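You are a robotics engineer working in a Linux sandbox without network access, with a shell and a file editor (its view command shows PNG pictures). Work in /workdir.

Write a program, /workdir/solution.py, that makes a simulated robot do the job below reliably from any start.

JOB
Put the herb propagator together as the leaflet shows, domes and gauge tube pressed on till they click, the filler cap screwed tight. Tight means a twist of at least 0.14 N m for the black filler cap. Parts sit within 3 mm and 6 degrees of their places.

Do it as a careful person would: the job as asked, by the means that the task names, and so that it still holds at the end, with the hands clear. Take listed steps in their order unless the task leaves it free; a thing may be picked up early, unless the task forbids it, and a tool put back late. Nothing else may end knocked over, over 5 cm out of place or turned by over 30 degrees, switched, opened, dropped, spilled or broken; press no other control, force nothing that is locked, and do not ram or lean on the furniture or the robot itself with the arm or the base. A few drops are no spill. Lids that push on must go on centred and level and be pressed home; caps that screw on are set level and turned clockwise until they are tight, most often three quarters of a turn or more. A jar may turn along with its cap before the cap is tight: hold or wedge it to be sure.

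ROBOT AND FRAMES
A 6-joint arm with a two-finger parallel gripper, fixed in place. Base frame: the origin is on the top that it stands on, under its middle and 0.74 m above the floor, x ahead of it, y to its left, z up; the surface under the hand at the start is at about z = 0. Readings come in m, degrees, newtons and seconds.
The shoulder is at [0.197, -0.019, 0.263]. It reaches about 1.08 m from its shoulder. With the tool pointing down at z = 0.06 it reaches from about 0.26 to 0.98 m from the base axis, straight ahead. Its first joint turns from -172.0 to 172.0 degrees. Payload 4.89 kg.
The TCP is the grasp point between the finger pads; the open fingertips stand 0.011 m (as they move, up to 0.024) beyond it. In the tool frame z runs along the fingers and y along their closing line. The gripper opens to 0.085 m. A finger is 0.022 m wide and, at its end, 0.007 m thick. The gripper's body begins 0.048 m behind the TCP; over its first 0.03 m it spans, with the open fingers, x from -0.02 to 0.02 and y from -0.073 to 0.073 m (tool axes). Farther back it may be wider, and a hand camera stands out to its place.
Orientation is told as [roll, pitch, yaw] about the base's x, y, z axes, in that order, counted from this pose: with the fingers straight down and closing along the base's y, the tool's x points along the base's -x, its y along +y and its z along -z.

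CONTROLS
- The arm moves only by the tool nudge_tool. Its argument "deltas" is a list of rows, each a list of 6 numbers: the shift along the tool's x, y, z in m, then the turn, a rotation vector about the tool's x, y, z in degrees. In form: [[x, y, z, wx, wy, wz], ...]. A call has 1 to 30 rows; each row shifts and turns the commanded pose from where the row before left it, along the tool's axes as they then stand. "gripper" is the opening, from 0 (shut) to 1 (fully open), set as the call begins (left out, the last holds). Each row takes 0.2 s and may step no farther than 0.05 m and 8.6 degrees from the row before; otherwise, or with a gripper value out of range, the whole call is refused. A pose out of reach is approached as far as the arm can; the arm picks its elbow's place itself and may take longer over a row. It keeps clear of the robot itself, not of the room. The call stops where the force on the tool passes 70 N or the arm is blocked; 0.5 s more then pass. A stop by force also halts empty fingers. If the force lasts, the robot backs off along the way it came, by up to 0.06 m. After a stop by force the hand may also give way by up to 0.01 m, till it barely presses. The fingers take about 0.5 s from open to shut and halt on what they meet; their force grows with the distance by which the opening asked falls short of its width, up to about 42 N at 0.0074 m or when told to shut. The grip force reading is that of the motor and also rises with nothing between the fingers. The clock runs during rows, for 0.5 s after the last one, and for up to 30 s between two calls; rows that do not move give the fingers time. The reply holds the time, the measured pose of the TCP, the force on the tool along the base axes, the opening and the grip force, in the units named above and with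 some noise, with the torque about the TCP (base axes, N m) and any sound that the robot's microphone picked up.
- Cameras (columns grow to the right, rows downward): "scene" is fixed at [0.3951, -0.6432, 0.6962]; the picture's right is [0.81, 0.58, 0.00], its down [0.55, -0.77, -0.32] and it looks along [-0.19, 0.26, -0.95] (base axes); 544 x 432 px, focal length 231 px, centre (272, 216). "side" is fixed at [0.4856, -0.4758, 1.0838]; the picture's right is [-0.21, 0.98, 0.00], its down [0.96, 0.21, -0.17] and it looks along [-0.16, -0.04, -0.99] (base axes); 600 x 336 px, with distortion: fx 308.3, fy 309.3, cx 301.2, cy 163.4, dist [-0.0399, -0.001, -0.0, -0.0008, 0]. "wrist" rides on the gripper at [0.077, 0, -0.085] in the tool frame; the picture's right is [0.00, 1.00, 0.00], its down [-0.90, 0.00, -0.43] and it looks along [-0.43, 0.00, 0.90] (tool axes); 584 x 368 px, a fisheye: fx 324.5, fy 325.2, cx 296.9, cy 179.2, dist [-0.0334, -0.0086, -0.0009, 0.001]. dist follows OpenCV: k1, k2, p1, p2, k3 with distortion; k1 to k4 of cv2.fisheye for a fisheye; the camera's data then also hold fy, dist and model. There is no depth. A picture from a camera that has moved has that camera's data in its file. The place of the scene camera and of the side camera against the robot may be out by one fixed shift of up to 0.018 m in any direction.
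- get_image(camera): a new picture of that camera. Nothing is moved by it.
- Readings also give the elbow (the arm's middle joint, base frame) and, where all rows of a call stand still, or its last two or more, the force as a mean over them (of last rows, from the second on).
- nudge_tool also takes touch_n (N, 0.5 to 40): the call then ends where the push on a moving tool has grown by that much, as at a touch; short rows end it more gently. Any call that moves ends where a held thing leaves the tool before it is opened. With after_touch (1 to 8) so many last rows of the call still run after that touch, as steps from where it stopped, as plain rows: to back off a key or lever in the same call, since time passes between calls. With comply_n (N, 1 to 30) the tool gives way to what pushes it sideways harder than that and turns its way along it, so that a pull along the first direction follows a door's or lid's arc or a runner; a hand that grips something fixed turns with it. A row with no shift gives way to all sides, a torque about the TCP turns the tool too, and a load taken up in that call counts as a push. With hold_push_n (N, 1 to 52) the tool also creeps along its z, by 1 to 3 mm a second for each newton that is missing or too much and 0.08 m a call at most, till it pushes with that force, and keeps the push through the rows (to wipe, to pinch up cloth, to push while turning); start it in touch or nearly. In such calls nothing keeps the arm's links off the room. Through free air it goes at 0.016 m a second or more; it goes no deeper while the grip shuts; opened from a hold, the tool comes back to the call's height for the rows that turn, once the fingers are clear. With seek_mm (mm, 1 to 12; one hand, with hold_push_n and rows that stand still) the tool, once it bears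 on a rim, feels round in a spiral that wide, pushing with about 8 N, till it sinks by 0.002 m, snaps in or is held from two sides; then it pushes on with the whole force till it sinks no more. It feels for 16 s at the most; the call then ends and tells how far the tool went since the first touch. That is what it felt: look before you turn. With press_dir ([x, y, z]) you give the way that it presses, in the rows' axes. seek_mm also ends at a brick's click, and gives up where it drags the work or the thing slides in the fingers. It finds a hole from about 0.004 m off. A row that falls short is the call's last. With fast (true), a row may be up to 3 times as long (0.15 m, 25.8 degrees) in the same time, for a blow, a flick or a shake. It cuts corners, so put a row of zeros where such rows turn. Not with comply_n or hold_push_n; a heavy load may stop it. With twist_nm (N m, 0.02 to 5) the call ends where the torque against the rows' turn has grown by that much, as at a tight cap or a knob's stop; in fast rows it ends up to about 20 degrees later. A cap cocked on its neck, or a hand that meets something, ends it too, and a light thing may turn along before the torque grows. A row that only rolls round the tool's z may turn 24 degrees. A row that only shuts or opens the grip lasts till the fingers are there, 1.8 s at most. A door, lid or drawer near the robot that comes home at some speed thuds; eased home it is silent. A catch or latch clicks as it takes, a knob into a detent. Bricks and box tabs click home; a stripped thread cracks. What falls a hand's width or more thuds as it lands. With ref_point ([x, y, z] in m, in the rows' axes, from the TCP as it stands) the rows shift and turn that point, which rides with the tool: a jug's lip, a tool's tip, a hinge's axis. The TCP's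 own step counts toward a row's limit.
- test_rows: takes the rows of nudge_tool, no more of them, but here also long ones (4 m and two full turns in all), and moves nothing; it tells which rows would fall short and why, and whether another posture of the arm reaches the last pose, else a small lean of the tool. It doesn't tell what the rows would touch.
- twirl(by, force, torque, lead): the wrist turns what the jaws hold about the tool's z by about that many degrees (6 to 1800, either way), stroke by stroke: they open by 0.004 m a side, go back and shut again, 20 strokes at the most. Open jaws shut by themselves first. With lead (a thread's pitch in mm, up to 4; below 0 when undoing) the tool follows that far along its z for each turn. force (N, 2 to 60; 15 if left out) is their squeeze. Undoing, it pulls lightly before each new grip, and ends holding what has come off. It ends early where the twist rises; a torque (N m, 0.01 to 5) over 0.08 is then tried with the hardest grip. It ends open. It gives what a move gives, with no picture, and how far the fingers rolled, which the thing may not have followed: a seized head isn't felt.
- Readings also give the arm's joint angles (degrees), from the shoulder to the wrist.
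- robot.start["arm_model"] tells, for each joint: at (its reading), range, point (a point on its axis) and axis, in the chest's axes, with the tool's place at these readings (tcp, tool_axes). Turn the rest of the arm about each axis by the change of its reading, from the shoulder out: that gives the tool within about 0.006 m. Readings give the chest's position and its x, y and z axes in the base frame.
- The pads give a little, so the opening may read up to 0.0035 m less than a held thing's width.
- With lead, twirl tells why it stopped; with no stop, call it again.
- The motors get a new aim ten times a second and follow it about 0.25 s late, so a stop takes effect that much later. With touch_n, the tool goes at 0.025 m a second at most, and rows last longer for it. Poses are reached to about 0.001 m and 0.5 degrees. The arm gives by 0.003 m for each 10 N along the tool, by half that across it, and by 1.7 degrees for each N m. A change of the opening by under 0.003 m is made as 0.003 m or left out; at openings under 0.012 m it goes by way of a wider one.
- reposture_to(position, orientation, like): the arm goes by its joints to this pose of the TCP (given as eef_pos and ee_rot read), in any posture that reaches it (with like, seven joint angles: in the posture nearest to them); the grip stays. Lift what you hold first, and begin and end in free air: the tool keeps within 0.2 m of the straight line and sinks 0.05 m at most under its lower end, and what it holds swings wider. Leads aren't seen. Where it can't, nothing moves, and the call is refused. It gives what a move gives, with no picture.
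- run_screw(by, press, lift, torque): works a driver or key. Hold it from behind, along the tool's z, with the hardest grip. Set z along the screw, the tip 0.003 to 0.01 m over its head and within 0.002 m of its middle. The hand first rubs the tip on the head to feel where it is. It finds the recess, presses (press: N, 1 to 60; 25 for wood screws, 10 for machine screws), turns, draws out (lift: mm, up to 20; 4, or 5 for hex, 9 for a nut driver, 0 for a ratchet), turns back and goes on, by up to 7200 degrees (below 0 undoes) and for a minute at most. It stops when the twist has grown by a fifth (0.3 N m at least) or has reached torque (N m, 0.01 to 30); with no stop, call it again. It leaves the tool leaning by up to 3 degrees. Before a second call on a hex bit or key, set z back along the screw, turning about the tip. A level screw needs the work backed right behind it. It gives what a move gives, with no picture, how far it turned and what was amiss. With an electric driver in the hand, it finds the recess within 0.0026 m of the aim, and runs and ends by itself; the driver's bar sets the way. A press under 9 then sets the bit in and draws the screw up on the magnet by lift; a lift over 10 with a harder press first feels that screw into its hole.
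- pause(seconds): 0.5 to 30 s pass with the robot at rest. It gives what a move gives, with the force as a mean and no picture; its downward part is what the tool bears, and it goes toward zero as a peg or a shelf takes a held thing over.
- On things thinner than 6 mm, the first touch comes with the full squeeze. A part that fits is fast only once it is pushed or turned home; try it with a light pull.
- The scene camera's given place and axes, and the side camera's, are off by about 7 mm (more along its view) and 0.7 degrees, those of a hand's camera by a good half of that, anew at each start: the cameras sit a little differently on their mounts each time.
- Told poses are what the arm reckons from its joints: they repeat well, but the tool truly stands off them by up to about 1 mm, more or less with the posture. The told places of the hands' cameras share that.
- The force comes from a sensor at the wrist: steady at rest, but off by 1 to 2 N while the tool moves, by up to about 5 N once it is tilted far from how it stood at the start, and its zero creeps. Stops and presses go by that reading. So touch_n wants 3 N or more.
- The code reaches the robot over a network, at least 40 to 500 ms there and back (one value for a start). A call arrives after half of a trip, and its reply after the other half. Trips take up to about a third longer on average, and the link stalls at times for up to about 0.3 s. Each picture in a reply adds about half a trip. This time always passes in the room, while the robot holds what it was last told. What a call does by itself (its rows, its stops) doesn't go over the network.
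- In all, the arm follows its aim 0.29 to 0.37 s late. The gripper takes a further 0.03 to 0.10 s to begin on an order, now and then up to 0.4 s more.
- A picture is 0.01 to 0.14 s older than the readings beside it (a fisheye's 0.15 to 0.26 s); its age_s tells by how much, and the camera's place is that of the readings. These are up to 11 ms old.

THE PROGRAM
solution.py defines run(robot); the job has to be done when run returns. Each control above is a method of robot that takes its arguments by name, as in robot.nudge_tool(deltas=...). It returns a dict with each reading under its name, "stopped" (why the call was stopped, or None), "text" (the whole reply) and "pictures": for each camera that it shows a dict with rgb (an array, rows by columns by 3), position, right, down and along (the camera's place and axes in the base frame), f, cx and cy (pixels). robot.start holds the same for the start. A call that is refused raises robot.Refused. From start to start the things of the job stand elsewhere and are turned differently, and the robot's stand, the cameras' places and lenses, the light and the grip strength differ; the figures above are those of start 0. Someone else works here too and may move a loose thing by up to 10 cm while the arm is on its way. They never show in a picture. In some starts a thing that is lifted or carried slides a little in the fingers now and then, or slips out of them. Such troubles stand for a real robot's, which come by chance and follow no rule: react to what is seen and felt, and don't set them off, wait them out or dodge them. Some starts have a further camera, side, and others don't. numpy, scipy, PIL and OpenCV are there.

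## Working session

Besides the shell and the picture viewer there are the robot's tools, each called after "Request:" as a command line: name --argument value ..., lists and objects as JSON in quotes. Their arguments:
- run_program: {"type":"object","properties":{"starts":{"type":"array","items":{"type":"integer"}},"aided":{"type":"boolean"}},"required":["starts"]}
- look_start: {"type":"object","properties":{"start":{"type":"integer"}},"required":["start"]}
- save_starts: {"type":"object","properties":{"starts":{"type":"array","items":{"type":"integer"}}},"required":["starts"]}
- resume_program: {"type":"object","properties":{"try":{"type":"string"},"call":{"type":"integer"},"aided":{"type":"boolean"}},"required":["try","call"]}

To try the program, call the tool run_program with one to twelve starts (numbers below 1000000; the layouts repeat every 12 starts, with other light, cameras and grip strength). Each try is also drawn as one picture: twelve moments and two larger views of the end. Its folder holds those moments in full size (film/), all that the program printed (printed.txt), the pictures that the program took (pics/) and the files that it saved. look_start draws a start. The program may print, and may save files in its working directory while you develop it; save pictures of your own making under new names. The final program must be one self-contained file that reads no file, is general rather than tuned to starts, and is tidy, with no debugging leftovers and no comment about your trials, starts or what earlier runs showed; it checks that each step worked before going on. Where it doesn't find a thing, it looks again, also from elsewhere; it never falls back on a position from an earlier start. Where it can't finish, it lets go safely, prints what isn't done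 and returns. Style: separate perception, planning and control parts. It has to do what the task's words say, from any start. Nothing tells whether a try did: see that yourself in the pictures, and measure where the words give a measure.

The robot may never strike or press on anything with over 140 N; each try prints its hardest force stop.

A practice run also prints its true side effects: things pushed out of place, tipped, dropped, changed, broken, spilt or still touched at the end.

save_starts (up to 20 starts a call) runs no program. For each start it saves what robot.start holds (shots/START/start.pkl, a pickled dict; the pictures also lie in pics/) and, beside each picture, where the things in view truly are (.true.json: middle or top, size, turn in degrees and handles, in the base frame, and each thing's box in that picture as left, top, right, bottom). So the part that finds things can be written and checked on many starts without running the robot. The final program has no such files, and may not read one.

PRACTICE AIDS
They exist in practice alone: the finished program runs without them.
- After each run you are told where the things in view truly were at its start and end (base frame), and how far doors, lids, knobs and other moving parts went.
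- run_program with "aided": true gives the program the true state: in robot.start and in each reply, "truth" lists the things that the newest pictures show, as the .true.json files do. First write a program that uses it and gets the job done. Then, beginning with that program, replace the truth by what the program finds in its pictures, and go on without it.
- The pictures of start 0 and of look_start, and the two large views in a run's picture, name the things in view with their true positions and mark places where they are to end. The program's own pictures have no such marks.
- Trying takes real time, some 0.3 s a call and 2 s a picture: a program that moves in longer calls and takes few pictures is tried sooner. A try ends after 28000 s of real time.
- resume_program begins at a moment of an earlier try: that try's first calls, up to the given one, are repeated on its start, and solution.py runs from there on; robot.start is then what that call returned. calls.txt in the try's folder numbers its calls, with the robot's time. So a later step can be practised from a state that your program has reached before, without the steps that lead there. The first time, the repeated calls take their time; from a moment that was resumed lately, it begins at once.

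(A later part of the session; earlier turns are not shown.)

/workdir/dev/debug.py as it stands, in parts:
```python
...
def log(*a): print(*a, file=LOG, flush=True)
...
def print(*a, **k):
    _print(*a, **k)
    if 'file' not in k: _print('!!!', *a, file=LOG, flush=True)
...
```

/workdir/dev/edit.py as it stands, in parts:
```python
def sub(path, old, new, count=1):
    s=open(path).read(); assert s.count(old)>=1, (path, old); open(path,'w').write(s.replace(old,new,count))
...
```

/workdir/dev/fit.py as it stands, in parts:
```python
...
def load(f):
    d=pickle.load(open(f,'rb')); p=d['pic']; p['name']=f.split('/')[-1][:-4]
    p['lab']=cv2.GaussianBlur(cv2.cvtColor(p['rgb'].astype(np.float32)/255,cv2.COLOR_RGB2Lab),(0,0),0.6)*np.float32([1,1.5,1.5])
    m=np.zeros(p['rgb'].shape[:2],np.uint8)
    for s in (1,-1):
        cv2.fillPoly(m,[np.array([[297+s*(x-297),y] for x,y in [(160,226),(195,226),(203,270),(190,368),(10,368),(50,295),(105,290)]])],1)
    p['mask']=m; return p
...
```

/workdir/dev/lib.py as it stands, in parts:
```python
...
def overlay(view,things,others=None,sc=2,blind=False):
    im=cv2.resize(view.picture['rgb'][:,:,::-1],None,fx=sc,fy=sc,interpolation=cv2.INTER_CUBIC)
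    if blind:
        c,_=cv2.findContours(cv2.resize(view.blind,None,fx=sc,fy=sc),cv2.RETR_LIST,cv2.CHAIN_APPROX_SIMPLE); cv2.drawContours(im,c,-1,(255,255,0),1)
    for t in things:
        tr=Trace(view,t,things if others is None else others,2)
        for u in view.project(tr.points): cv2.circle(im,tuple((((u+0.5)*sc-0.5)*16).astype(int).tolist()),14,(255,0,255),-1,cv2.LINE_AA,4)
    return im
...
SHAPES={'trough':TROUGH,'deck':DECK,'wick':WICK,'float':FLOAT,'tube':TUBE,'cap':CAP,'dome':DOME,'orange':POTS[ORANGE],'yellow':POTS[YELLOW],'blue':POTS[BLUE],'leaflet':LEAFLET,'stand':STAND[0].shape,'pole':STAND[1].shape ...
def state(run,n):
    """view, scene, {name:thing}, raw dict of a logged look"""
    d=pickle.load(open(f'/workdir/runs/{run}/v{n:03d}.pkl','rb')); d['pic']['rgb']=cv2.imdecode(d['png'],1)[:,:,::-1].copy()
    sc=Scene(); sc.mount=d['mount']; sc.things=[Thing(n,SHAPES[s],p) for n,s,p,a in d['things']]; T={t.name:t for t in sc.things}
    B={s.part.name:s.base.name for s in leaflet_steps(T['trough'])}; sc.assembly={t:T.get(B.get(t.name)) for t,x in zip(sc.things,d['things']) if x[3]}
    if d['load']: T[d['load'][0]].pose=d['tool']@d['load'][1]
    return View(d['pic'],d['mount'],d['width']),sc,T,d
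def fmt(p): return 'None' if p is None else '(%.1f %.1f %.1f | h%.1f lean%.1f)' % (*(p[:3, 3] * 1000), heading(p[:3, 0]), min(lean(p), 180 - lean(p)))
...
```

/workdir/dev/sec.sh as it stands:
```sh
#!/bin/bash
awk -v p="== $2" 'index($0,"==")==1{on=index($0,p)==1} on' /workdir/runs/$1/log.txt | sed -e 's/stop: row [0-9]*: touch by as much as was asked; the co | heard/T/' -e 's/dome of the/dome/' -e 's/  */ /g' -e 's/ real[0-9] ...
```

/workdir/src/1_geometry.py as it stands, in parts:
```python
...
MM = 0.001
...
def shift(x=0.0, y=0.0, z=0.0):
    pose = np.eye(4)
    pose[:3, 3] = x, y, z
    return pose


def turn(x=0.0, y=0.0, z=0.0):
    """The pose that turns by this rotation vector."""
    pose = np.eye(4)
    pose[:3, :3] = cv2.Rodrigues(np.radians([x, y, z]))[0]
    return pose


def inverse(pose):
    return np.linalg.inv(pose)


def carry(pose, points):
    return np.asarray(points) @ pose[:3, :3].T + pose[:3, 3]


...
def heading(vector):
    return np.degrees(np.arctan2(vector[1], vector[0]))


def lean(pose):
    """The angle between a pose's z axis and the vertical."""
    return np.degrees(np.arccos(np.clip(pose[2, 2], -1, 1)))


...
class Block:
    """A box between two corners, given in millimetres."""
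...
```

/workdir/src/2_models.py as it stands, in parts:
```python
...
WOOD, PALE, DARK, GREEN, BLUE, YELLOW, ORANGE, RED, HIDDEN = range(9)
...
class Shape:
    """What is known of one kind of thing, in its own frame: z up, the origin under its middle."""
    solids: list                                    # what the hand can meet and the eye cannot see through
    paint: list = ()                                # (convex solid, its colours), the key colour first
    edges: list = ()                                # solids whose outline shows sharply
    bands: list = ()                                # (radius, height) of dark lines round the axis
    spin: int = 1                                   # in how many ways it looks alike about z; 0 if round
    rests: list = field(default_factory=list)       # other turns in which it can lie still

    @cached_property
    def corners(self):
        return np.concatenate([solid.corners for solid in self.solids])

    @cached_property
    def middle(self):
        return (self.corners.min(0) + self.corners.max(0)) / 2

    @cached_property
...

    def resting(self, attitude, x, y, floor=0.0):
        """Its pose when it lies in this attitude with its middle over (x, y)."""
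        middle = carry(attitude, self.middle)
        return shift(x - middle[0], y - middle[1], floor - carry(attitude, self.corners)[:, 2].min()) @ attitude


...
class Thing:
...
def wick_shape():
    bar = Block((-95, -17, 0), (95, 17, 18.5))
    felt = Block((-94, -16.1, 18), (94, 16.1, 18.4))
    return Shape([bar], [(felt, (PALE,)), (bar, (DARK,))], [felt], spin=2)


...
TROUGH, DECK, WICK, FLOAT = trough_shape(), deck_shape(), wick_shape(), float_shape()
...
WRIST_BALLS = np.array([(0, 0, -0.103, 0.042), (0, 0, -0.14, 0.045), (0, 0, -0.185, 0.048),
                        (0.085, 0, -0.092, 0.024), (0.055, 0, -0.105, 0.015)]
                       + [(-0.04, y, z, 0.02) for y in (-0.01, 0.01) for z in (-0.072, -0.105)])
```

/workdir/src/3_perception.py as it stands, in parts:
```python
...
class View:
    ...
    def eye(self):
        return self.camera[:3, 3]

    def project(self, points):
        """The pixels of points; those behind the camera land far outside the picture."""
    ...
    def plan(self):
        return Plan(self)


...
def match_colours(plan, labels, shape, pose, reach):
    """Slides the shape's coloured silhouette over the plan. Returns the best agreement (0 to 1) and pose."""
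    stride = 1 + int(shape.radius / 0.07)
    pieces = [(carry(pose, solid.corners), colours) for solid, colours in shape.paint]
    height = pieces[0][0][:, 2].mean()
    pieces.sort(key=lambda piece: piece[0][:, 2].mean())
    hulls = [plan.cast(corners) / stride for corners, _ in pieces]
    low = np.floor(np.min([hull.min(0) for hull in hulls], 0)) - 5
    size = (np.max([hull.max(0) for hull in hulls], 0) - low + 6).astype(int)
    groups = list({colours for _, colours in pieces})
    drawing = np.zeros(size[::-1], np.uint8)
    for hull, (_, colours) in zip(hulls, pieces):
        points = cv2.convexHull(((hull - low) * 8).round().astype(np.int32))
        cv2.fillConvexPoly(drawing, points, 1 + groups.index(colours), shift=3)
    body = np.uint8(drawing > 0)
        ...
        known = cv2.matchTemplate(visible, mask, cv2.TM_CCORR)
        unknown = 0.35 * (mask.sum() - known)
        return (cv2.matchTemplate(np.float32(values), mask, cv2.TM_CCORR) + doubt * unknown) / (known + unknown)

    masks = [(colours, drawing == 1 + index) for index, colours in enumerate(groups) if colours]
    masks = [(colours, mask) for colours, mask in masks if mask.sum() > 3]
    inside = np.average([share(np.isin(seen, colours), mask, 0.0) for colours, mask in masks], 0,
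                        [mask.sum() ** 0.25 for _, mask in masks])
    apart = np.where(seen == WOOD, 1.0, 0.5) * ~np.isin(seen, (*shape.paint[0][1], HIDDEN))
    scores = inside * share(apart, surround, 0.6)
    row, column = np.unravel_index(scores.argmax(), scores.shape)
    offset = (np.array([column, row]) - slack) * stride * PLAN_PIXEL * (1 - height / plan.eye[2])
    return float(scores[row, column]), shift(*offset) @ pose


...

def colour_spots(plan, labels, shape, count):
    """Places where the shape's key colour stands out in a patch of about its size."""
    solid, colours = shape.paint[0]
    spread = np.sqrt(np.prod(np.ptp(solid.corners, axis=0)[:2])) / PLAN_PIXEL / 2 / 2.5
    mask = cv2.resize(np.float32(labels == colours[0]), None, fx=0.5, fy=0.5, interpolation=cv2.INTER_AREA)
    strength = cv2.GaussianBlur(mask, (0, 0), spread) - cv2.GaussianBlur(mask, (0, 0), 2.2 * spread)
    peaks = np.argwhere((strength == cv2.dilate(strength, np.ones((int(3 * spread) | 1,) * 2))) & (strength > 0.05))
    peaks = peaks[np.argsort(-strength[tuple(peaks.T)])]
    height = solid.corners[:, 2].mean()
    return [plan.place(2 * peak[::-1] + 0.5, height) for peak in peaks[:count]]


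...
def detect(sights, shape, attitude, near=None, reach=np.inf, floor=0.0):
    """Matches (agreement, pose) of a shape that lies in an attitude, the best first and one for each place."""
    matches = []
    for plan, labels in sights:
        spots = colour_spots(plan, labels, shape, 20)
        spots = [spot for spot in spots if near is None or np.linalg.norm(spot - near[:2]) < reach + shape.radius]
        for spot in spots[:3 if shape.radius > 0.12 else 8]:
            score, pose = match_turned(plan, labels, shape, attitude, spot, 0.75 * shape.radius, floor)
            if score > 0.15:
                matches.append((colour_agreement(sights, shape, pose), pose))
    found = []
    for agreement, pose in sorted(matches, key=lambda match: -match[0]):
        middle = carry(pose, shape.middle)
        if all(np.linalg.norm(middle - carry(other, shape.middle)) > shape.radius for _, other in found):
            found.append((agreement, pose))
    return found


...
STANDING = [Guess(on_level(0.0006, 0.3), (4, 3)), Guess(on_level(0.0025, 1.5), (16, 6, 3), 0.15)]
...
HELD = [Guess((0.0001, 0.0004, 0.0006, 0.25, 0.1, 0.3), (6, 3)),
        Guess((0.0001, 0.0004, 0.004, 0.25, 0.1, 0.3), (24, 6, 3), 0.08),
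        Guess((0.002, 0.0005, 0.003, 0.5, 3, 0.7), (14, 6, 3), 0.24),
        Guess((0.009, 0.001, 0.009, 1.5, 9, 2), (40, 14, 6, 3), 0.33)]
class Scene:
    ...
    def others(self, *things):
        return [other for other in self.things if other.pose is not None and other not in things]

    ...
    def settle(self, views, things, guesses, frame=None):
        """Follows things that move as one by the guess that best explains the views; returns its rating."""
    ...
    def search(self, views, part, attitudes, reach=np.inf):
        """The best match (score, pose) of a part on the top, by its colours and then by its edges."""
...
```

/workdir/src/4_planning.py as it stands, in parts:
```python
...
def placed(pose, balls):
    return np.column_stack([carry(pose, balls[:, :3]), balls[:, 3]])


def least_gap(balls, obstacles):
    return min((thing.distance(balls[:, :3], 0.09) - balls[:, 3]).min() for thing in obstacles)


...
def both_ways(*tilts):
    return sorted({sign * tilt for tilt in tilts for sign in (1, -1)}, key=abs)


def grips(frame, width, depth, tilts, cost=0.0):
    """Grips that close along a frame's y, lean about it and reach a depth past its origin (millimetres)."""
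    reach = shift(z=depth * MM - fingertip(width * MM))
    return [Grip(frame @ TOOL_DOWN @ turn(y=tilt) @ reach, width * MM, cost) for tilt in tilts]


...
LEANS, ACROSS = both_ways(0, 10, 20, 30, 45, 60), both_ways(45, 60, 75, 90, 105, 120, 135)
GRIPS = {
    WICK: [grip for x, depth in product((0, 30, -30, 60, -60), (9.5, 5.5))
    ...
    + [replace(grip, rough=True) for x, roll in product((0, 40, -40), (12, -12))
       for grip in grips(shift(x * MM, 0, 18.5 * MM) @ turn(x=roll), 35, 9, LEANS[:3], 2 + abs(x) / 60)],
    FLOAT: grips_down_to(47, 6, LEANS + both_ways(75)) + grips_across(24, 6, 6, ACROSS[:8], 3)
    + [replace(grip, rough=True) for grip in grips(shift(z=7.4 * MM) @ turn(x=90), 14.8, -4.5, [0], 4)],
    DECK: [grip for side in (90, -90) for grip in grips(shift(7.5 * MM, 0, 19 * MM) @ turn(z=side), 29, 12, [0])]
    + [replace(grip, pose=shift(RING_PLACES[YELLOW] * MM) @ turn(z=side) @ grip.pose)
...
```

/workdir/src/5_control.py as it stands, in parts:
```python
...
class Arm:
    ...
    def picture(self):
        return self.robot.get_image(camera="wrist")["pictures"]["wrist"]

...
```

```bash
cd /workdir && cat dev/lib.py dev/ov.py dev/raw.py; cat dev/stat2.py
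```

```text
import glob,pickle,json,os,time,sys
for _f in sorted(glob.glob('/workdir/src/[1-6]_*.py')): exec(compile(open(_f).read(),_f,'exec'))
np.set_printoptions(precision=4,suppress=True,linewidth=160)
PAL=np.array([[150,190,220],[255,255,255],[30,30,30],[0,150,0],[255,60,0],[0,255,255],[0,110,255],[0,0,220],[90,90,90]],np.uint8)
def loadpic(f):
    p=json.load(open(f[:-4]+'.json')); p['rgb']=cv2.imread(f)[:,:,::-1].copy(); return p
def overlay(view,things,others=None,sc=2,blind=False):
    im=cv2.resize(view.picture['rgb'][:,:,::-1],None,fx=sc,fy=sc,interpolation=cv2.INTER_CUBIC)
    if blind:
        c,_=cv2.findContours(cv2.resize(view.blind,None,fx=sc,fy=sc),cv2.RETR_LIST,cv2.CHAIN_APPROX_SIMPLE); cv2.drawContours(im,c,-1,(255,255,0),1)
    for t in things:
        tr=Trace(view,t,things if others is None else others,2)
        for u in view.project(tr.points): cv2.circle(im,tuple((((u+0.5)*sc-0.5)*16).astype(int).tolist()),14,(255,0,255),-1,cv2.LINE_AA,4)
    return im
KINDS={'green herb trough':TROUGH,'cream pot deck':DECK,'felt wick bar':WICK,'red float':FLOAT,'clear gauge tube':TUBE,'black filler cap':CAP,'clear dome':DOME,'orange basil pot':POTS[ORANGE],'yellow thyme pot':POTS[YELLOW],'blue mint pot':POTS[BLUE]}
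def truth(s):
    T={(t['name'],tuple(np.round(t['centre'],2))):t for k in range(s%12,40,12) for f in glob.glob(f'/workdir/shots/{k}/pics/*.true.json') for t in json.load(open(f))['things']}
    out=[]
    for t in T.values():
        if not any(o['name']==t['name'] and np.linalg.norm(np.subtract(o['centre'],t['centre']))<0.02 for o in out): out.append(t)
    return out
LEAF={0:(-.065,-.505,92),1:(.52,-.563,-180),2:(-.211,.619,91),3:(-.064,-.47,90),4:(.515,-.437,175),6:(.52,-.564,-180),7:(-.048,-.51,96),8:(-.082,-.678,132),9:(-.064,-.52,90),10:(-.025,-.465,89),11:(-.06,-.471,92)}
def LV(f,mount=np.eye(4)):
    d=pickle.load(open(f,'rb')); return View(d['pic'],mount,d['width'])
def miss(thing,s):
    if thing.pose is None: return None
    if thing.shape is LEAFLET:
        if s%12 not in LEAF: return 0
        return 1000*np.linalg.norm(carry(thing.pose,(-.094,0,0))[:2]-LEAF[s%12][:2])
    return 1000*min(np.linalg.norm(thing.middle[:2]-t['centre'][:2]) for t in truth(s) if KINDS.get(t['name']) is thing.shape)
SHAPES={'trough':TROUGH,'deck':DECK,'wick':WICK,'float':FLOAT,'tube':TUBE,'cap':CAP,'dome':DOME,'orange':POTS[ORANGE],'yellow':POTS[YELLOW],'blue':POTS[BLUE],'leaflet':LEAFLET,'stand':STAND[0].shape,'pole':STAND[1].shape,'wall':WALL}
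def state(run,n):
    """view, scene, {name:thing}, raw dict of a logged look"""
    d=pickle.load(open(f'/workdir/runs/{run}/v{n:03d}.pkl','rb')); d['pic']['rgb']=cv2.imdecode(d['png'],1)[:,:,::-1].copy()
    sc=Scene(); sc.mount=d['mount']; sc.things=[Thing(n,SHAPES[s],p) for n,s,p,a in d['things']]; T={t.name:t for t in sc.things}
    B={s.part.name:s.base.name for s in leaflet_steps(T['trough'])}; sc.assembly={t:T.get(B.get(t.name)) for t,x in zip(sc.things,d['things']) if x[3]}
    if d['load']: T[d['load'][0]].pose=d['tool']@d['load'][1]
    return View(d['pic'],d['mount'],d['width']),sc,T,d
def fmt(p): return 'None' if p is None else '(%.1f %.1f %.1f | h%.1f lean%.1f)' % (*(p[:3, 3] * 1000), heading(p[:3, 0]), min(lean(p), 180 - lean(p)))
def layout(l):
    P=pickle.load(open(f'/workdir/dev/lay{l}.pkl','rb')); sc=Scene(); tr=Thing('trough',TROUGH,P['trough']); steps=leaflet_steps(tr)
    sc.things+=[tr,Thing('leaflet',LEAFLET,P['leaflet']),Thing('wall',WALL,P['leaflet'])]+[s.part for s in steps]
    for s in steps: s.part.pose=P[s.part.name]
    return sc,steps
# ov.py run n[:name,...] ... -> dev/a.png montage with overlays
import sys; exec(open('/workdir/dev/lib.py').read())
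run=sys.argv[1]; ims=[]
for a in sys.argv[2:]:
    n,_,names=a.partition(':'); v,sc,T,d=state(run,int(n))
    th=[t for t in sc.others() if names and any(k in t.name for k in names.split(','))]
    im=overlay(v,th,sc.others(),sc=2 if len(sys.argv)<5 else 1)
    cv2.putText(im,n,(5,20),0,0.7,(0,0,255),2); ims.append(im)
per=1 if len(ims)<3 else 2
while len(ims)%per: ims.append(0*ims[0])
cv2.imwrite('/workdir/dev/a.png',np.vstack([np.hstack(ims[i:i+per]) for i in range(0,len(ims),per)]))
# raw.py run:n:name[:zoom] ... -> raw crops round the TRUE place of a thing (gamma lifted) -> dev/a.png
import sys; exec(open('/workdir/dev/lib.py').read())
tiles=[]
for a in sys.argv[1:]:
    r,n,name,*z=a.split(':'); z=float(z[0]) if z else 3; v,sc,T,d=state(r,int(n))
    c=[t['centre'] for t in d['truth'] if name in t['name']] or [t.middle for t in sc.others() if name in t.name]; c=min(c,key=lambda p:np.linalg.norm(p-d['tool'][:3,3]))
    im=cv2.resize(v.picture['rgb'][:,:,::-1],None,fx=z,fy=z,interpolation=cv2.INTER_CUBIC); im=np.uint8(255*(im/255.)**0.6)
    c=(v.project(np.array(c))*z).astype(int); x=np.clip(c[0]-170,0,im.shape[1]-340); y=np.clip(c[1]-140,0,im.shape[0]-280)
    t=im[y:y+280,x:x+340].copy(); cv2.putText(t,a,(3,14),0,.45,(0,0,255),1); tiles.append(t)
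per=min(4,len(tiles))
while len(tiles)%per: tiles.append(0*tiles[0])
cv2.imwrite('/workdir/dev/a.png',np.vstack([np.hstack(tiles[i:i+per]) for i in range(0,len(tiles),per)]))
import glob,re,sys,collections,numpy as np
R=collections.defaultdict(list); F=collections.defaultdict(list)
for f in sorted(sum([glob.glob(f'/workdir/runs/{r}_*/log.txt') for r in sys.argv[1:]],[])):
    n=0; started=False
    for l in open(f):
        if l.startswith('  look'): n=l.split()[1]
        started|=l.startswith('==')
        m=re.match(r'    search (.*?) ([\d.]+) \(.*err\[(\S+) (\S+) (\S+)\]',l)
        if m:
            name='dome' if 'dome' in m[1] else m[1]; e=np.linalg.norm([float(m[i]) for i in (3,4,5)])
            (R if e<5 else F)[name].append((float(m[2]),f.split('/')[-2][1:].replace('_start','/')+':'+n+('' if started else 's')))
for k in R:
    print(k,len(R[k]),'med %.2f'%np.median([a for a,_ in R[k]]),' '.join('%.2f(%s)'%x for x in sorted(R[k])[:5]),'| false',' '.join('%.2f(%s)'%x for x in sorted(F[k])[-3:]))
```

```bash
cd /workdir && python3 dev/raw.py 035_start81:13:wick:1 035_start81:14:wick:1.3 035_start81:16:wick:1 035_start81:31:wick:2 && python3 - <<'E'
exec(open('/workdir/dev/lib.py').read())
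v,sc,T,d=state('035_start81',16)
print([t for t in d['truth'] if 'wick' in t['name']])
cv2.imwrite('/workdir/dev/b.png',cv2.resize(v.picture['rgb'][:,:,::-1],None,fx=1.6,fy=1.6))
E
```

```text
[{'name': 'felt wick bar', 'centre': [0.164, -0.771, 0.009], 'size': [0.19, 0.034, 0.018], 'yaw': 179.0, 'tilt': 180, 'foot_top_z': [0.0, 0.019]}]
```

View /workdir/dev/a.png

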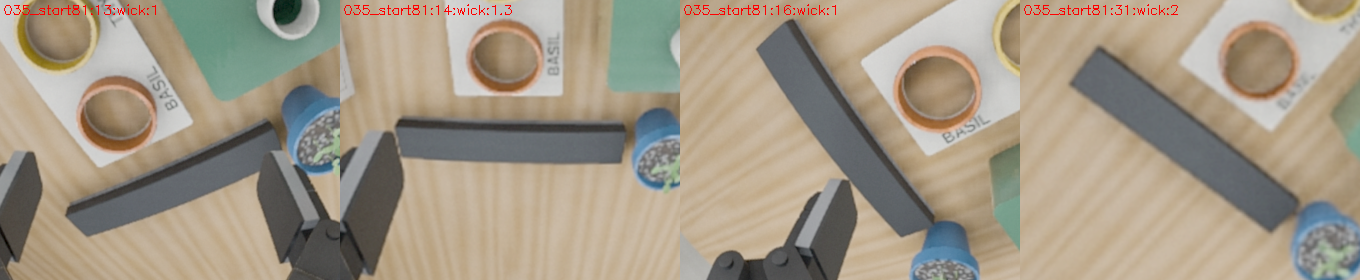

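```bash
cd /workdir && ls runs | sed 's/_start.*//' | uniq -c | tr '\n' ' '; echo; for r in runs/0{17,21,22,23,24,25,27,28,29,30,32,35}_*; do [ -f $r/log.txt ] || continue; grep -q "dropped" $r/log.txt && continue; awk -v r=$(basename $r) '/^==/{part=$2" "$3" "$5} /grasp/{g=$0} /stop:.*held thing left/{match($0,/\(.*\)/); match(g,/\([^|]*/); gs=substr(g,RSTART,RLENGTH); match($0,/\([^|]*/); printf "%s %s from %s at %s", r, part, gs, substr($0,RSTART,RLENGTH); w=1} w&&/search/{print " ->", $0 ~ /tilt/ ? substr($0, index($0,"tilt"),8) : "?"; w=0}' $r/log.txt; done
```

```text
      1 002       1 003       1 004       1 005       1 007       1 008       1 009       1 010       1 011      12 012       1 013       1 014       1 015       1 016       4 017       1 018       1 019       1 020       8 021       1 022       1 023       6 024       1 025       1 026       6 027       2 028       2 029      12 030       4 031      12 032       1 033       1 034      12 035 
017_start2 wick bar 17 from (-39.6 274.6 33.9  at (-21.9 322.0 129.0 021_start8 blue pot 208 from (499.3 -606.1 62.5  at (449.1 -605.3 177.4  -> tilt76 0
024_start38 wick bar 25 from (-41.2 276.1 33.9  at (-26.4 314.3 127.8  -> tilt0 0.
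024_start38 dome of blue from (12.2 804.0 77.0  at (147.2 624.9 160.9 025_start36  from  at (228.9 -815.4 32.8 027_start25 dome of orange from (205.0 -203.2 78.5  at (290.2 -259.2 199.5  -> tilt0 0.
032_start49 wick bar 25 from (872.8 -411.3 32.4  at (863.7 -407.3 120.3  -> tilt0 0.
032_start49 yellow pot 244 from (583.6 -35.8 62.5  at (584.0 -55.0 148.7  -> ?
032_start61 yellow pot 240 from (583.8 -35.7 62.5  at (585.7 -87.0 150.1  -> tilt76 0
035_start73 orange pot 201 from (735.7 18.0 62.5  at (693.9 -122.1 150.3  -> tilt0 2.
035_start73 dome of yellow from (175.6 -370.2 77.0  at (398.4 -342.5 184.3  -> tilt114 
035_start75 wick bar 25 from (276.2 -852.5 32.4  at (279.7 -851.5 116.8  -> tilt0 2.
035_start78 blue pot 240 from (896.4 -206.7 62.5  at (852.2 -216.9 160.2  -> tilt76 2
035_start81 wick bar 25 from (75.8 -807.0 32.4  at (210.0 -665.8 121.6  -> ?
035_start83 wick bar 25 from (77.3 -820.6 32.4  at (77.0 -820.3 117.4  -> tilt0 0.
035_start83 orange pot 231 from (508.2 -642.1 64.1  at (508.5 -641.7 149.7  -> tilt76 4
```

```bash
cd /workdir && dev/sec.sh 035_start80 "float" | cut -c1-170 | head -48; cat dev/drop.py dev/d1.py dev/d2.py
```

```text
== float call 54
 look 16 (189.0 -263.7 147.9 | h120.1 lean0.2) call 56 t126
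 search float 0.93 (197.1 -279.9 0.0 | h-0.0 lean0.0) err[-0.9 -0.9 -1.0] tilt0 0.4s
 fit filler cap 1 0.90 >0.90 0.2 -0.3 -0.0 err[-1.0 -0.0 0.0] tilt0
 fit dome orange pot 1 0.82 >0.82 -0.3 -0.2 -0.0 err[-0.6 -0.5 0.0] tilt0
 fit dome yellow pot 1 0.64/0.62 >0.64 -0.4 -0.2 0.0 err[-1.2 0.0 0.0] tilt0
 grasp float 0 (197.1 -279.9 71.4 | h90.0 lean0.0) gap33.3
 look 17 (197.3 -280.1 106.2 | h90.0 lean0.1) call 60 t134
 fit float 1 0.93 >0.93 -0.0 0.2 -0.0 err[-1.0 -0.7 -1.0] tilt0
 look 18 (197.6 -280.0 71.4 | h90.0 lean0.1) call 62 t138
 fit float 1 0.90 >0.90 0.1 -0.2 -0.0 err[-0.8 -0.9 -1.0] tilt0
 look 19 (197.7 -280.0 71.3 | h90.0 lean0.1) call 65 t143
 fit float 1 0.86 >0.86 -0.6 -0.2 -0.0 err[-0.9 -1.1 -1.0] tilt0
 width 6.1
 look 20 (118.2 -442.5 147.1 | h135.8 lean0.2) call 68 t148
 INHAND float moved(tool) [ 0.4 0.9 -1.2] tilt 0 vs 0 w6.1
 fit float 1 0.54/0.64/0.84/0.79 >0.60 -0.9 0.7 2.8 1.2 1.4 -0.0 err[-1.3 -0.3 1.6] tilt0
 fit trough 2 0.93 >0.93 -0.3 -0.0 0.2 err[-0.4 -0.5 0.1] tilt0
 look 21 (118.2 -442.8 85.0 | h135.8 lean1.9) call 71 t155
 INHAND float moved(tool) [ 1.3 0.2 -1.3] tilt 2 vs 2 w6.1
 fit float 1 0.76/0.78 >0.76 0.1 0.1 0.1 0.0 -0.0 0.0 err[-0.1 -0.2 1.7] tilt2
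 fit trough 2 0.95 >0.95 0.0 -0.1 -0.0 err[-0.4 -0.6 0.1] tilt0
 T None (117.1 -442.6 77.7 | h135.8 lean1.9) [0.2, 0.8, 0.6] w6.1
 bears at 3.4
 T None (116.5 -441.4 77.6 | h135.8 lean1.9) [0.5, 0.6, 0.2] w6.1
 bears at 3.3
 stop: row 7: touch by as much as was asked; the com | heard None (118.2 -443.0 79.6 | h135.8 lean1.8) [-0.2, 0.6, 0.5] w6.1
 bears at 5.3
 T None (115.6 -442.6 77.5 | h135.8 lean1.9) [-0.1, 0.1, -0.2] w6.1
 bears at 3.2
 T None (118.3 -441.7 77.5 | h135.8 lean1.9) [-0.5, 1.0, 1.0] w6.1
 bears at 3.2
 T None (116.7 -443.2 77.5 | h135.8 lean1.9) [0.4, 1.1, 0.4] w6.1
 bears at 3.2
 T None (116.9 -440.5 77.6 | h135.8 lean1.9) [0.0, 0.6, 0.6] w6.1
 bears at 3.3
 T None (117.2 -443.0 77.6 | h135.8 lean1.9) [0.3, 0.0, 0.3] w6.1
 bears at 3.3
 press 10 {'seek_mm': 4} [-0.3 -0.1 -1.7] [0.64, 0.97, 7.73]
 look 22 (114.3 -441.5 156.0 | h136.0 lean1.7) call 121 t277
 fit trough 2 0.92 >0.92 -0.1 -0.2 0.1 err[-0.5 -0.7 0.1] tilt0
 fit float 1 0.84 >0.84 -0.5 -0.7 0.0 err[-0.5 -1.0 -1.0] tilt0

# ---- drop harness
ATTEMPTS = 7
DROP = {'job': None, 'done': set(), 'rng': None}
MODES = {0: 'lift', 1: 'seat', 2: 'mid'}
def drop_now(job, tilt):
    arm, rng = job.arm, DROP['rng']; part = job.load.thing
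    if tilt:
        c = shift(*carry(arm.pose @ job.load.in_tool, part.shape.middle)); a = rng.uniform(0, 6.28)
        to = c @ turn(tilt * np.cos(a), tilt * np.sin(a)) @ inverse(c) @ arm.aim
        if robot_gap([to], job.load.width, job.obstacles()) > 0.003: arm.move(to)
    log('  DROP', part.name, 'tilt%.0f' % tilt, fmt(arm.pose @ job.load.in_tool), 'call', DBG['calls'])
    arm.send([arm.aim] * 4, gripper=min(1, (job.load.width + 0.012) / FULL_OPENING))
    r = arm.robot.get_image(camera='scene'); DBG['calls'] += 1
    c = [t for t in r.get('truth', []) if KEY[part.shape] in t['name']]; here = carry(arm.pose @ job.load.in_tool, part.shape.middle)
    if c:
        t = min(c, key=lambda t: np.linalg.norm(here[:2] - t['centre'][:2])); log('!!! LANDED', part.name, 'off%.0f' % (1000 * np.linalg.norm(here[:2] - t['centre'][:2])), 'z%.0f' % (1000 * t['centre'][2]), 'tilt', t['tilt'])
    if arm.aim[2, 3] - fingertip(0) > (c and t['centre'][2] + t['size'][2] / 2 + .005 or 0): arm.set_fingers(0)
    raise Trouble('dropped')
@wrap(Job, 'line_up')
def _(old, self, step):
    name = step.part.name
    if DROP['rng'] is None:
        seed = int(abs(self.arm.robot.start['eef_pos'][0]) * 1e4); DROP['rng'] = np.random.default_rng(seed)
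    if name in DROP['done'] or not any(k in name for k in DROP_PARTS): return old(self, step)
    DROP['done'].add(name); rng = DROP['rng']; mode = rng.choice(DROP_MODES); small = step.part.shape not in (WICK, DECK)
    log('  MODE', mode)
    if mode == 'seat':
        self.carry_to(self.seat(step), step.clear); self.aim_at_seat(step, [])
        self.arm.move(shift(z=rng.uniform(step.near, step.clear) - self.height_over(step.goal)) @ self.arm.aim); drop_now(self, 0)
    hold = replace(self.seat(step), margin=0.0).hold(self.load.grip)
    legs = next(ways(self.arm.aim, shift(z=step.clear) @ hold[1], self.load.width, self.obstacles(), self.load)); poses = [*chain(*legs)]
    n = min(len(poses), len(legs[0]) + 1) if mode == 'lift' else rng.integers(len(legs[0]), len(poses) + 1)
    self.arm.follow([poses[:n]]); drop_now(self, rng.uniform(*DROP_TILT) if small else 0)
@wrap(Job, 'install')
def _(old, self, step):
    try: old(self, step)
    except Trouble as t:
        log('!!! FAILED', step.part.name); self.give_up(step)
        if step.part.shape is DECK: raise
DROP_PARTS, DROP_MODES, DROP_TILT = ('',), ('lift',), (0, 35)
DROP_PARTS, DROP_MODES, DROP_TILT = ('',), ('seat',), (0, 35)
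```

```bash
cd /workdir && python3 - <<'E'
exec(open('/workdir/dev/lib.py').read())
tiles=[]
for r,n in (('035_start81',9),('035_start81',10),('035_start81',13),('035_start81',15)):
    v,sc,T,d=state(r,n)
    c=[t['centre'] for t in d['truth'] if 'wick' in t['name']][0]
    z=2.2; im=cv2.resize(v.picture['rgb'][:,:,::-1],None,fx=z,fy=z,interpolation=cv2.INTER_CUBIC); im=np.uint8(255*(im/255.)**0.6)
    c=(v.project(np.array(c))*z).astype(int); x=np.clip(c[0]-350,0,im.shape[1]-700); y=np.clip(c[1]-190,0,im.shape[0]-380)
    tiles.append(im[y:y+380,x:x+700])
cv2.imwrite('dev/a.png',np.vstack([np.hstack(tiles[:2]),np.hstack(tiles[2:])]))
E
```

```text
(no output)
```

View /workdir/dev/a.png

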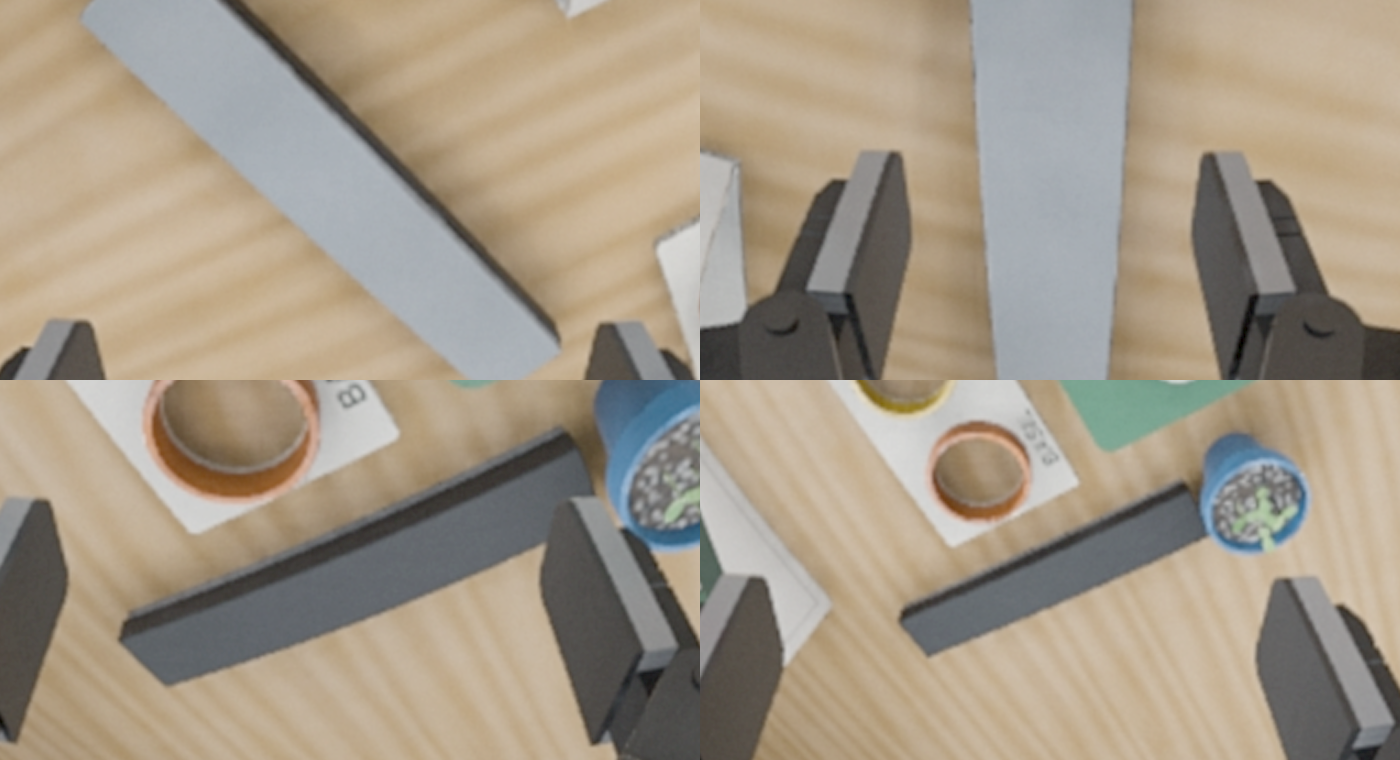

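```bash
cd /workdir && cp -r src /tmp/src_035 && cat dev/edit.py && cat > /tmp/e1.py <<'E'
from edit import *
sub(M,'''    rests: list = field(default_factory=list)       # other turns in which it can lie still
''','''    rests: list = field(default_factory=list)       # other turns in which it can lie still
    fallen_key: int = 0                             # which paint shows most then
''')
sub(M,'''    def resting(self, attitude''','''    def key(self, pose):
        """The solid that shows most at this pose, and its colours."""
        return self.paint[self.fallen_key if lean(pose) > 45 else 0]

    def resting(self, attitude''')
sub(M,'''    bar = Block((-95, -17, 0), (95, 17, 18.5))
    felt = Block((-94, -16.1, 18), (94, 16.1, 18.4))
    return Shape([bar], [(felt, (PALE,)), (bar, (DARK,))], [felt], spin=2)
''','''    bar, felt = Block((-95, -17, -12), (95, 17, 0), turn(x=180)), Block((-94, -16.1, 12), (94, 16.1, 18.4))
    paint = [(Block((-94, -16.1, 18), (94, 16.1, 18.4)), (PALE,)), (bar, (DARK,)), (felt, (PALE, DARK))]
    return Shape([bar, felt], paint, [bar, felt], spin=2, rests=[turn(y=90), turn(x=90), turn(x=180)], fallen_key=1)
''')
sub(P,'''    pieces = [(carry(pose, solid.corners), colours) for solid, colours in shape.paint]
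    height = pieces[0][0][:, 2].mean()
    pieces.sort(key=lambda piece: piece[0][:, 2].mean())
''','''    key_solid, key_colours = shape.key(pose)
    height = carry(pose, key_solid.corners)[:, 2].mean()
    pieces = [(carry(pose, solid.corners), colours) for solid, colours in shape.paint]
    pieces.sort(key=lambda piece: piece[0][:, 2].mean() - 0.01 * np.linalg.norm(piece[0].mean(0) - plan.eye))
''')
sub(P,'(*shape.paint[0][1], HIDDEN)','(*key_colours, HIDDEN)')
sub(P,'''def colour_spots(plan, labels, shape, count):
    """Places where the shape's key colour stands out in a patch of about its size."""
    solid, colours = shape.paint[0]
''','''def colour_spots(plan, labels, shape, pose, count):
    """Places where the key colour of a shape that lies like this stands out in a patch of about its size."""
    solid, colours = shape.key(pose)
''')
sub(P,'''    height = solid.corners[:, 2].mean()
    return [plan.place''','''    height = carry(pose, solid.corners)[:, 2].mean()
    return [plan.place''')
sub(P,'colour_spots(plan, labels, shape, 20)','colour_spots(plan, labels, shape, shape.resting(attitude, 0, 0, floor), 20)')
E
PYTHONPATH=dev python3 /tmp/e1.py && cat > dev/w1.py <<'E'
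# compare wick fits between source trees: w1.py srcdir
import sys,glob,re
src=open('/workdir/dev/lib.py').read().replace('/workdir/src/',sys.argv[1]+'/'); exec(src)
S=[];F=[];H=[]
for run in sorted(glob.glob('/workdir/runs/03[025]_*')):
    r=os.path.basename(run); L=open(run+'/log.txt').read().split('== float')[0].split('== wick bar')[1]
    ns=[int(x) for x in re.findall(r'look (\d+)',L)][:7]
    for n in ns:
        v,sc,T,d=state(r,n); w=T['wick bar']; c=[t for t in d['truth'] if 'wick' in t['name']]
        if not c or w.pose is None or c[0]['tilt']>5: continue
        c=np.array(c[0]['centre'])
        if n==ns[0]:
            s,p=sc.search([v],w,[np.eye(4)],0.13); w.pose=p; S.append((s,*abs((w.middle-c)@p[:3,:3]*1000)))
        elif d['load']:
            f=shift(*d['tool'][:3,3])@turn(z=heading(d['tool'][:3,1])-90); s=sc.settle([v],[w],HELD if w.pose[2,3]>.005 else STANDING,f); H.append((s,*abs((w.middle-c)@w.pose[:3,:3]*1000)))
        elif np.linalg.norm(w.middle-c)<.006:
            s=sc.settle([v],[w],STANDING); F.append((s,*abs((w.middle-c)@w.pose[:3,:3]*1000)))
for k,a in (('search',S),('stand',F),('held',H)):
    a=np.array(a); print(k,len(a),'med',np.median(a,0).round(2),'min s %.2f p10 %.2f'%(a[:,0].min(),np.percentile(a[:,0],10)),'p90',np.percentile(a[:,1:],90,axis=0).round(2),'max',a[:,1:].max(0).round(1))
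E
(python3 dev/w1.py /tmp/src_035 > /tmp/o1 & python3 dev/w1.py /workdir/src > /tmp/o2; wait; cat /tmp/o1 /tmp/o2)
```

```text
def sub(path, old, new, count=1):
    s=open(path).read(); assert s.count(old)>=1, (path, old); open(path,'w').write(s.replace(old,new,count))
G='/workdir/src/1_geometry.py'; M='/workdir/src/2_models.py'; C='/workdir/src/5_control.py'; J='/workdir/src/6_job.py'; P='/workdir/src/3_perception.py'; L='/workdir/src/4_planning.py'
search 36 med [0.7  0.47 0.77 0.25] min s 0.63 p10 0.67 p90 [1.16 2.1  0.25] max [1.5 2.8 0.3]
stand 113 med [0.95 0.54 0.52 0.25] min s 0.04 p10 0.91 p90 [1.07 1.16 0.37] max [3.1 3.5 1.2]
held 91 med [0.94 0.57 0.38 0.25] min s 0.23 p10 0.79 p90 [1.26 1.12 0.61] max [100.8   4.8   1.1]
search 36 med [0.81 0.56 0.53 0.2 ] min s 0.74 p10 0.79 p90 [1.19 1.12 0.2 ] max [1.5 2.2 0.2]
stand 113 med [0.96 0.55 0.52 0.2 ] min s 0.00 p10 0.79 p90 [1.08 1.19 0.35] max [3.1 3.5 1.2]
held 91 med [0.96 0.54 0.37 0.22] min s 0.25 p10 0.71 p90 [1.24 1.08 0.66] max [100.8   4.8   2.5]
```

```bash
cd /workdir && sed -i 's/^for k,a in/pickle.dump((S,F,H,IDS),open(sys.argv[2],"wb"))\nfor k,a in/; s/^S=\[\];F=\[\];H=\[\]/S=[];F=[];H=[];IDS={"F":[],"H":[]}/; s/H.append((s,/IDS["H"].append((r,n)); H.append((s,/; s/F.append((s,/IDS["F"].append((r,n)); F.append((s,/' dev/w1.py && (python3 dev/w1.py /tmp/src_035 /tmp/a.pkl > /tmp/o1 & python3 dev/w1.py /workdir/src /tmp/b.pkl > /tmp/o2; wait) && python3 - <<'E'
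import pickle,numpy as np
A=pickle.load(open('/tmp/a.pkl','rb'));B=pickle.load(open('/tmp/b.pkl','rb'))
for k,i in (('F',1),('H',2)):
    a,b=np.array(A[i]),np.array(B[i]); o=np.argsort(b[:,0]-a[:,0])[:8]
    print(k,[(A[3][k][j],round(a[j,0],2),round(b[j,0],2)) for j in o])
E
```

```text
F [(('035_start79', 11), np.float64(0.95), np.float64(0.75)), (('035_start79', 10), np.float64(0.95), np.float64(0.77)), (('030_start54', 11), np.float64(0.96), np.float64(0.78)), (('035_start78', 11), np.float64(0.96), np.float64(0.78)), (('032_start71', 11), np.float64(0.96), np.float64(0.78)), (('035_start83', 11), np.float64(0.96), np.float64(0.78)), (('030_start57', 11), np.float64(0.95), np.float64(0.78)), (('035_start83', 10), np.float64(0.85), np.float64(0.68))]
H [(('030_start55', 12), np.float64(0.93), np.float64(0.66)), (('035_start79', 12), np.float64(0.95), np.float64(0.71)), (('032_start66', 12), np.float64(0.95), np.float64(0.78)), (('035_start78', 12), np.float64(0.95), np.float64(0.78)), (('030_start54', 12), np.float64(0.95), np.float64(0.78)), (('032_start71', 12), np.float64(0.95), np.float64(0.78)), (('030_start57', 12), np.float64(0.95), np.float64(0.78)), (('030_start54', 13), np.float64(0.94), np.float64(0.78))]
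```

```bash
cd /workdir && python3 dev/ov.py 030_start55 12:wick
```

```text
(no output)
```

View /workdir/dev/a.png

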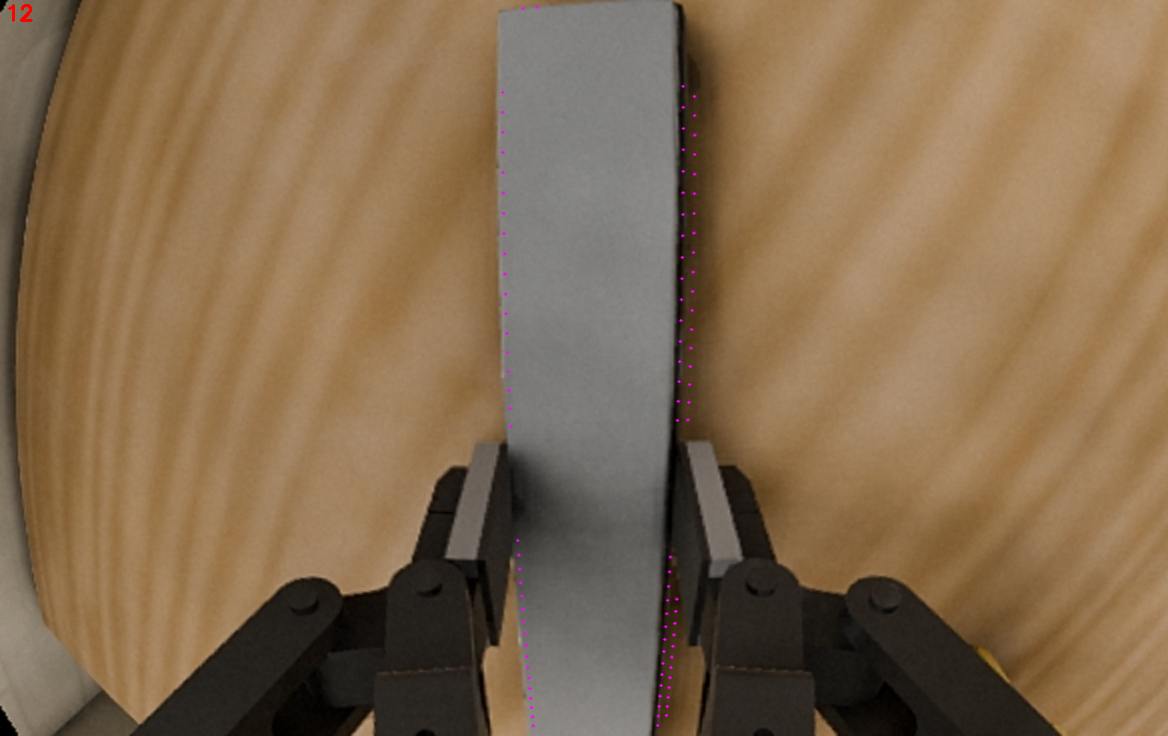

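```bash
cd /workdir && cat > /tmp/e2.py <<'E'
from edit import *
sub(M,'''    bar, felt = Block((-95, -17, -12), (95, 17, 0), turn(x=180)), Block((-94, -16.1, 12), (94, 16.1, 18.4))
    paint = [(Block((-94, -16.1, 18), (94, 16.1, 18.4)), (PALE,)), (bar, (DARK,)), (felt, (PALE, DARK))]
    return Shape([bar, felt], paint, [bar, felt], spin=2, rests=[turn(y=90), turn(x=90), turn(x=180)], fallen_key=1)
''','''    bar, felt = Block((-95, -17, 0), (95, 17, 12)), Block((-94, -16.1, 12), (94, 16.1, 18.4))
    top, underside = Block((-94, -16.1, 18), (94, 16.1, 18.4)), Block((-95, -17, -0.4), (95, 17, 0), turn(x=180))
    paint = [(top, (PALE,)), (bar, (DARK,)), (felt, (PALE, DARK))]
    return Shape([bar, felt], paint, [felt, underside], spin=2, rests=[turn(y=90), turn(x=90), turn(x=180)],
                 fallen_key=1)
''')
sub(L,'''       for grip in grips(shift(x * MM, 0, 18.5 * MM) @ turn(x=roll), 35, 9, LEANS[:3], 2 + abs(x) / 60)],
''','''       for grip in grips(shift(x * MM, 0, 18.5 * MM) @ turn(x=roll), 35, 9, LEANS[:3], 2 + abs(x) / 60)]
    + [replace(grip, rough=True) for x, (y, z, roll, width) in product((60, -60), WICK_FACES)
       for grip in grips(shift(x * MM, y * MM, z * MM) @ turn(x=roll), width, 9.5, both_ways(0, 30, 45, 60), 1)],
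''')
sub(L,'''GRIPS = {''','''WICK_FACES = (0, 0, 180, 34), (17, 9.2, -90, 18.4), (-17, 9.2, 90, 18.4)        # y, z, roll and width of the others
GRIPS = {''')
E
PYTHONPATH=dev python3 /tmp/e2.py && python3 dev/w1.py /workdir/src /tmp/b.pkl; python3 - <<'E'
exec(open('/workdir/dev/lib.py').read())
for name,sh in SHAPES.items():
    if sh in GRIPS:
        th=Thing('',sh,np.eye(4)); g=[least_gap(placed(x.pose,WRIST_BALLS),[th]) for x in GRIPS[sh]]
        print(name,len(g),[(i,round(1000*v)) for i,v in enumerate(g) if v<0.003])
for n in (13,14,15,16):
    v,sc,T,d=state('035_start81',n); w=T['wick bar']; w.pose=WICK.resting(np.eye(4),.21,-.67)
    for a in [np.eye(4)]+WICK.rests:
        t=time.time(); s,p=sc.search([v],w,[a],0.3); print(n,'%.2f'%s,fmt(p),'%.1fs'%(time.time()-t))
V=[state('035_start81',n)[0] for n in (17,18,19,20)]
for a in [np.eye(4)]+WICK.rests:
    t=time.time(); s,p=sc.search(V,w,[a]); print('%.2f'%s,fmt(p),'%.1fs'%(time.time()-t))
E
```

```text
search 36 med [0.79 0.51 0.56 0.2 ] min s 0.72 p10 0.77 p90 [1.15 1.12 0.2 ] max [1.6 2.2 0.2]
stand 113 med [0.95 0.48 0.52 0.2 ] min s 0.03 p10 0.78 p90 [1.07 1.16 0.35] max [3.1 3.5 1.2]
held 91 med [0.93 0.55 0.37 0.2 ] min s 0.23 p10 0.63 p90 [1.24 1.12 0.64] max [100.8   4.8   1.1]
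deck 56 [(19, -5)]
wick 150 [(26, -6), (35, -2), (62, -9), (71, -6), (112, -9), (113, -22), (119, -9), (120, -27), (126, -9), (127, -27), (135, -12), (142, -11), (149, -11)]
float 22 []
tube 36 []
cap 18 []
dome 29 []
orange 25 []
yellow 25 []
blue 25 []
13 0.00 None 0.1s
13 0.00 None 0.3s
13 0.71 (174.9 -756.1 17.0 | h-1.4 lean90.0) 0.2s
13 0.91 (162.0 -772.0 18.4 | h179.1 lean0.0) 0.1s
14 0.00 None 0.2s
14 0.14 (449.1 -756.6 95.0 | h138.8 lean90.0) 0.4s
14 0.70 (159.0 -756.1 17.0 | h-0.9 lean90.0) 0.1s
14 0.90 (161.8 -771.7 18.4 | h-1.0 lean0.0) 0.1s
15 0.00 None 0.1s
15 0.25 (192.6 -661.3 95.0 | h167.2 lean90.0) 0.2s
15 0.71 (171.0 -758.2 17.0 | h-1.4 lean90.0) 0.1s
15 0.84 (162.7 -771.5 18.4 | h-0.8 lean0.0) 0.1s
16 0.00 None 0.1s
16 0.00 None 0.2s
16 0.66 (164.6 -758.4 17.0 | h-1.0 lean90.0) 0.1s
16 0.90 (162.3 -771.9 18.4 | h-1.0 lean0.0) 0.1s
0.32 (305.5 201.7 0.0 | h-0.3 lean0.0) 2.3s
0.29 (248.4 -639.6 95.0 | h176.7 lean90.0) 2.0s
0.66 (170.3 -757.8 17.0 | h-0.9 lean90.0) 1.2s
0.83 (162.2 -771.6 18.4 | h-0.5 lean0.0) 1.1s
```

```bash
cd /workdir && python3 - <<'E'
exec(open('/workdir/dev/lib.py').read())
A=pickle.load(open('/tmp/a.pkl','rb'));B=pickle.load(open('/tmp/b.pkl','rb'))
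a,b=np.array(A[2]),np.array(B[2]); o=np.argsort(b[:,0]-a[:,0])[:8]
print([(A[3]['H'][j],float(round(a[j,0],2)),float(round(b[j,0],2))) for j in o])
ims=[]
for j in o[[0,2]]:
    v,sc,T,d=state(*A[3]['H'][j]); w=T['wick bar']; f=shift(*d['tool'][:3,3])@turn(z=heading(d['tool'][:3,1])-90); print(sc.settle([v],[w],HELD[:1],f), carry(inverse(w.pose),v.eye))
    im=overlay(v,[w],sc.others(),sc=3); ims.append(im[:1000,620:1200])
cv2.imwrite('dev/a.png',np.hstack(ims))
E
```

```text
[(('030_start57', 14), 0.89, 0.56), (('035_start76', 15), 0.92, 0.63), (('030_start55', 12), 0.93, 0.69), (('035_start78', 14), 0.79, 0.55), (('035_start79', 12), 0.95, 0.73), (('035_start78', 12), 0.95, 0.77), (('032_start66', 12), 0.95, 0.77), (('030_start54', 12), 0.95, 0.77)]
0.5552516388994234 [0.1038 0.0007 0.1149]
0.6923076923076923 [ 0.0611 -0.0249  0.1292]
```

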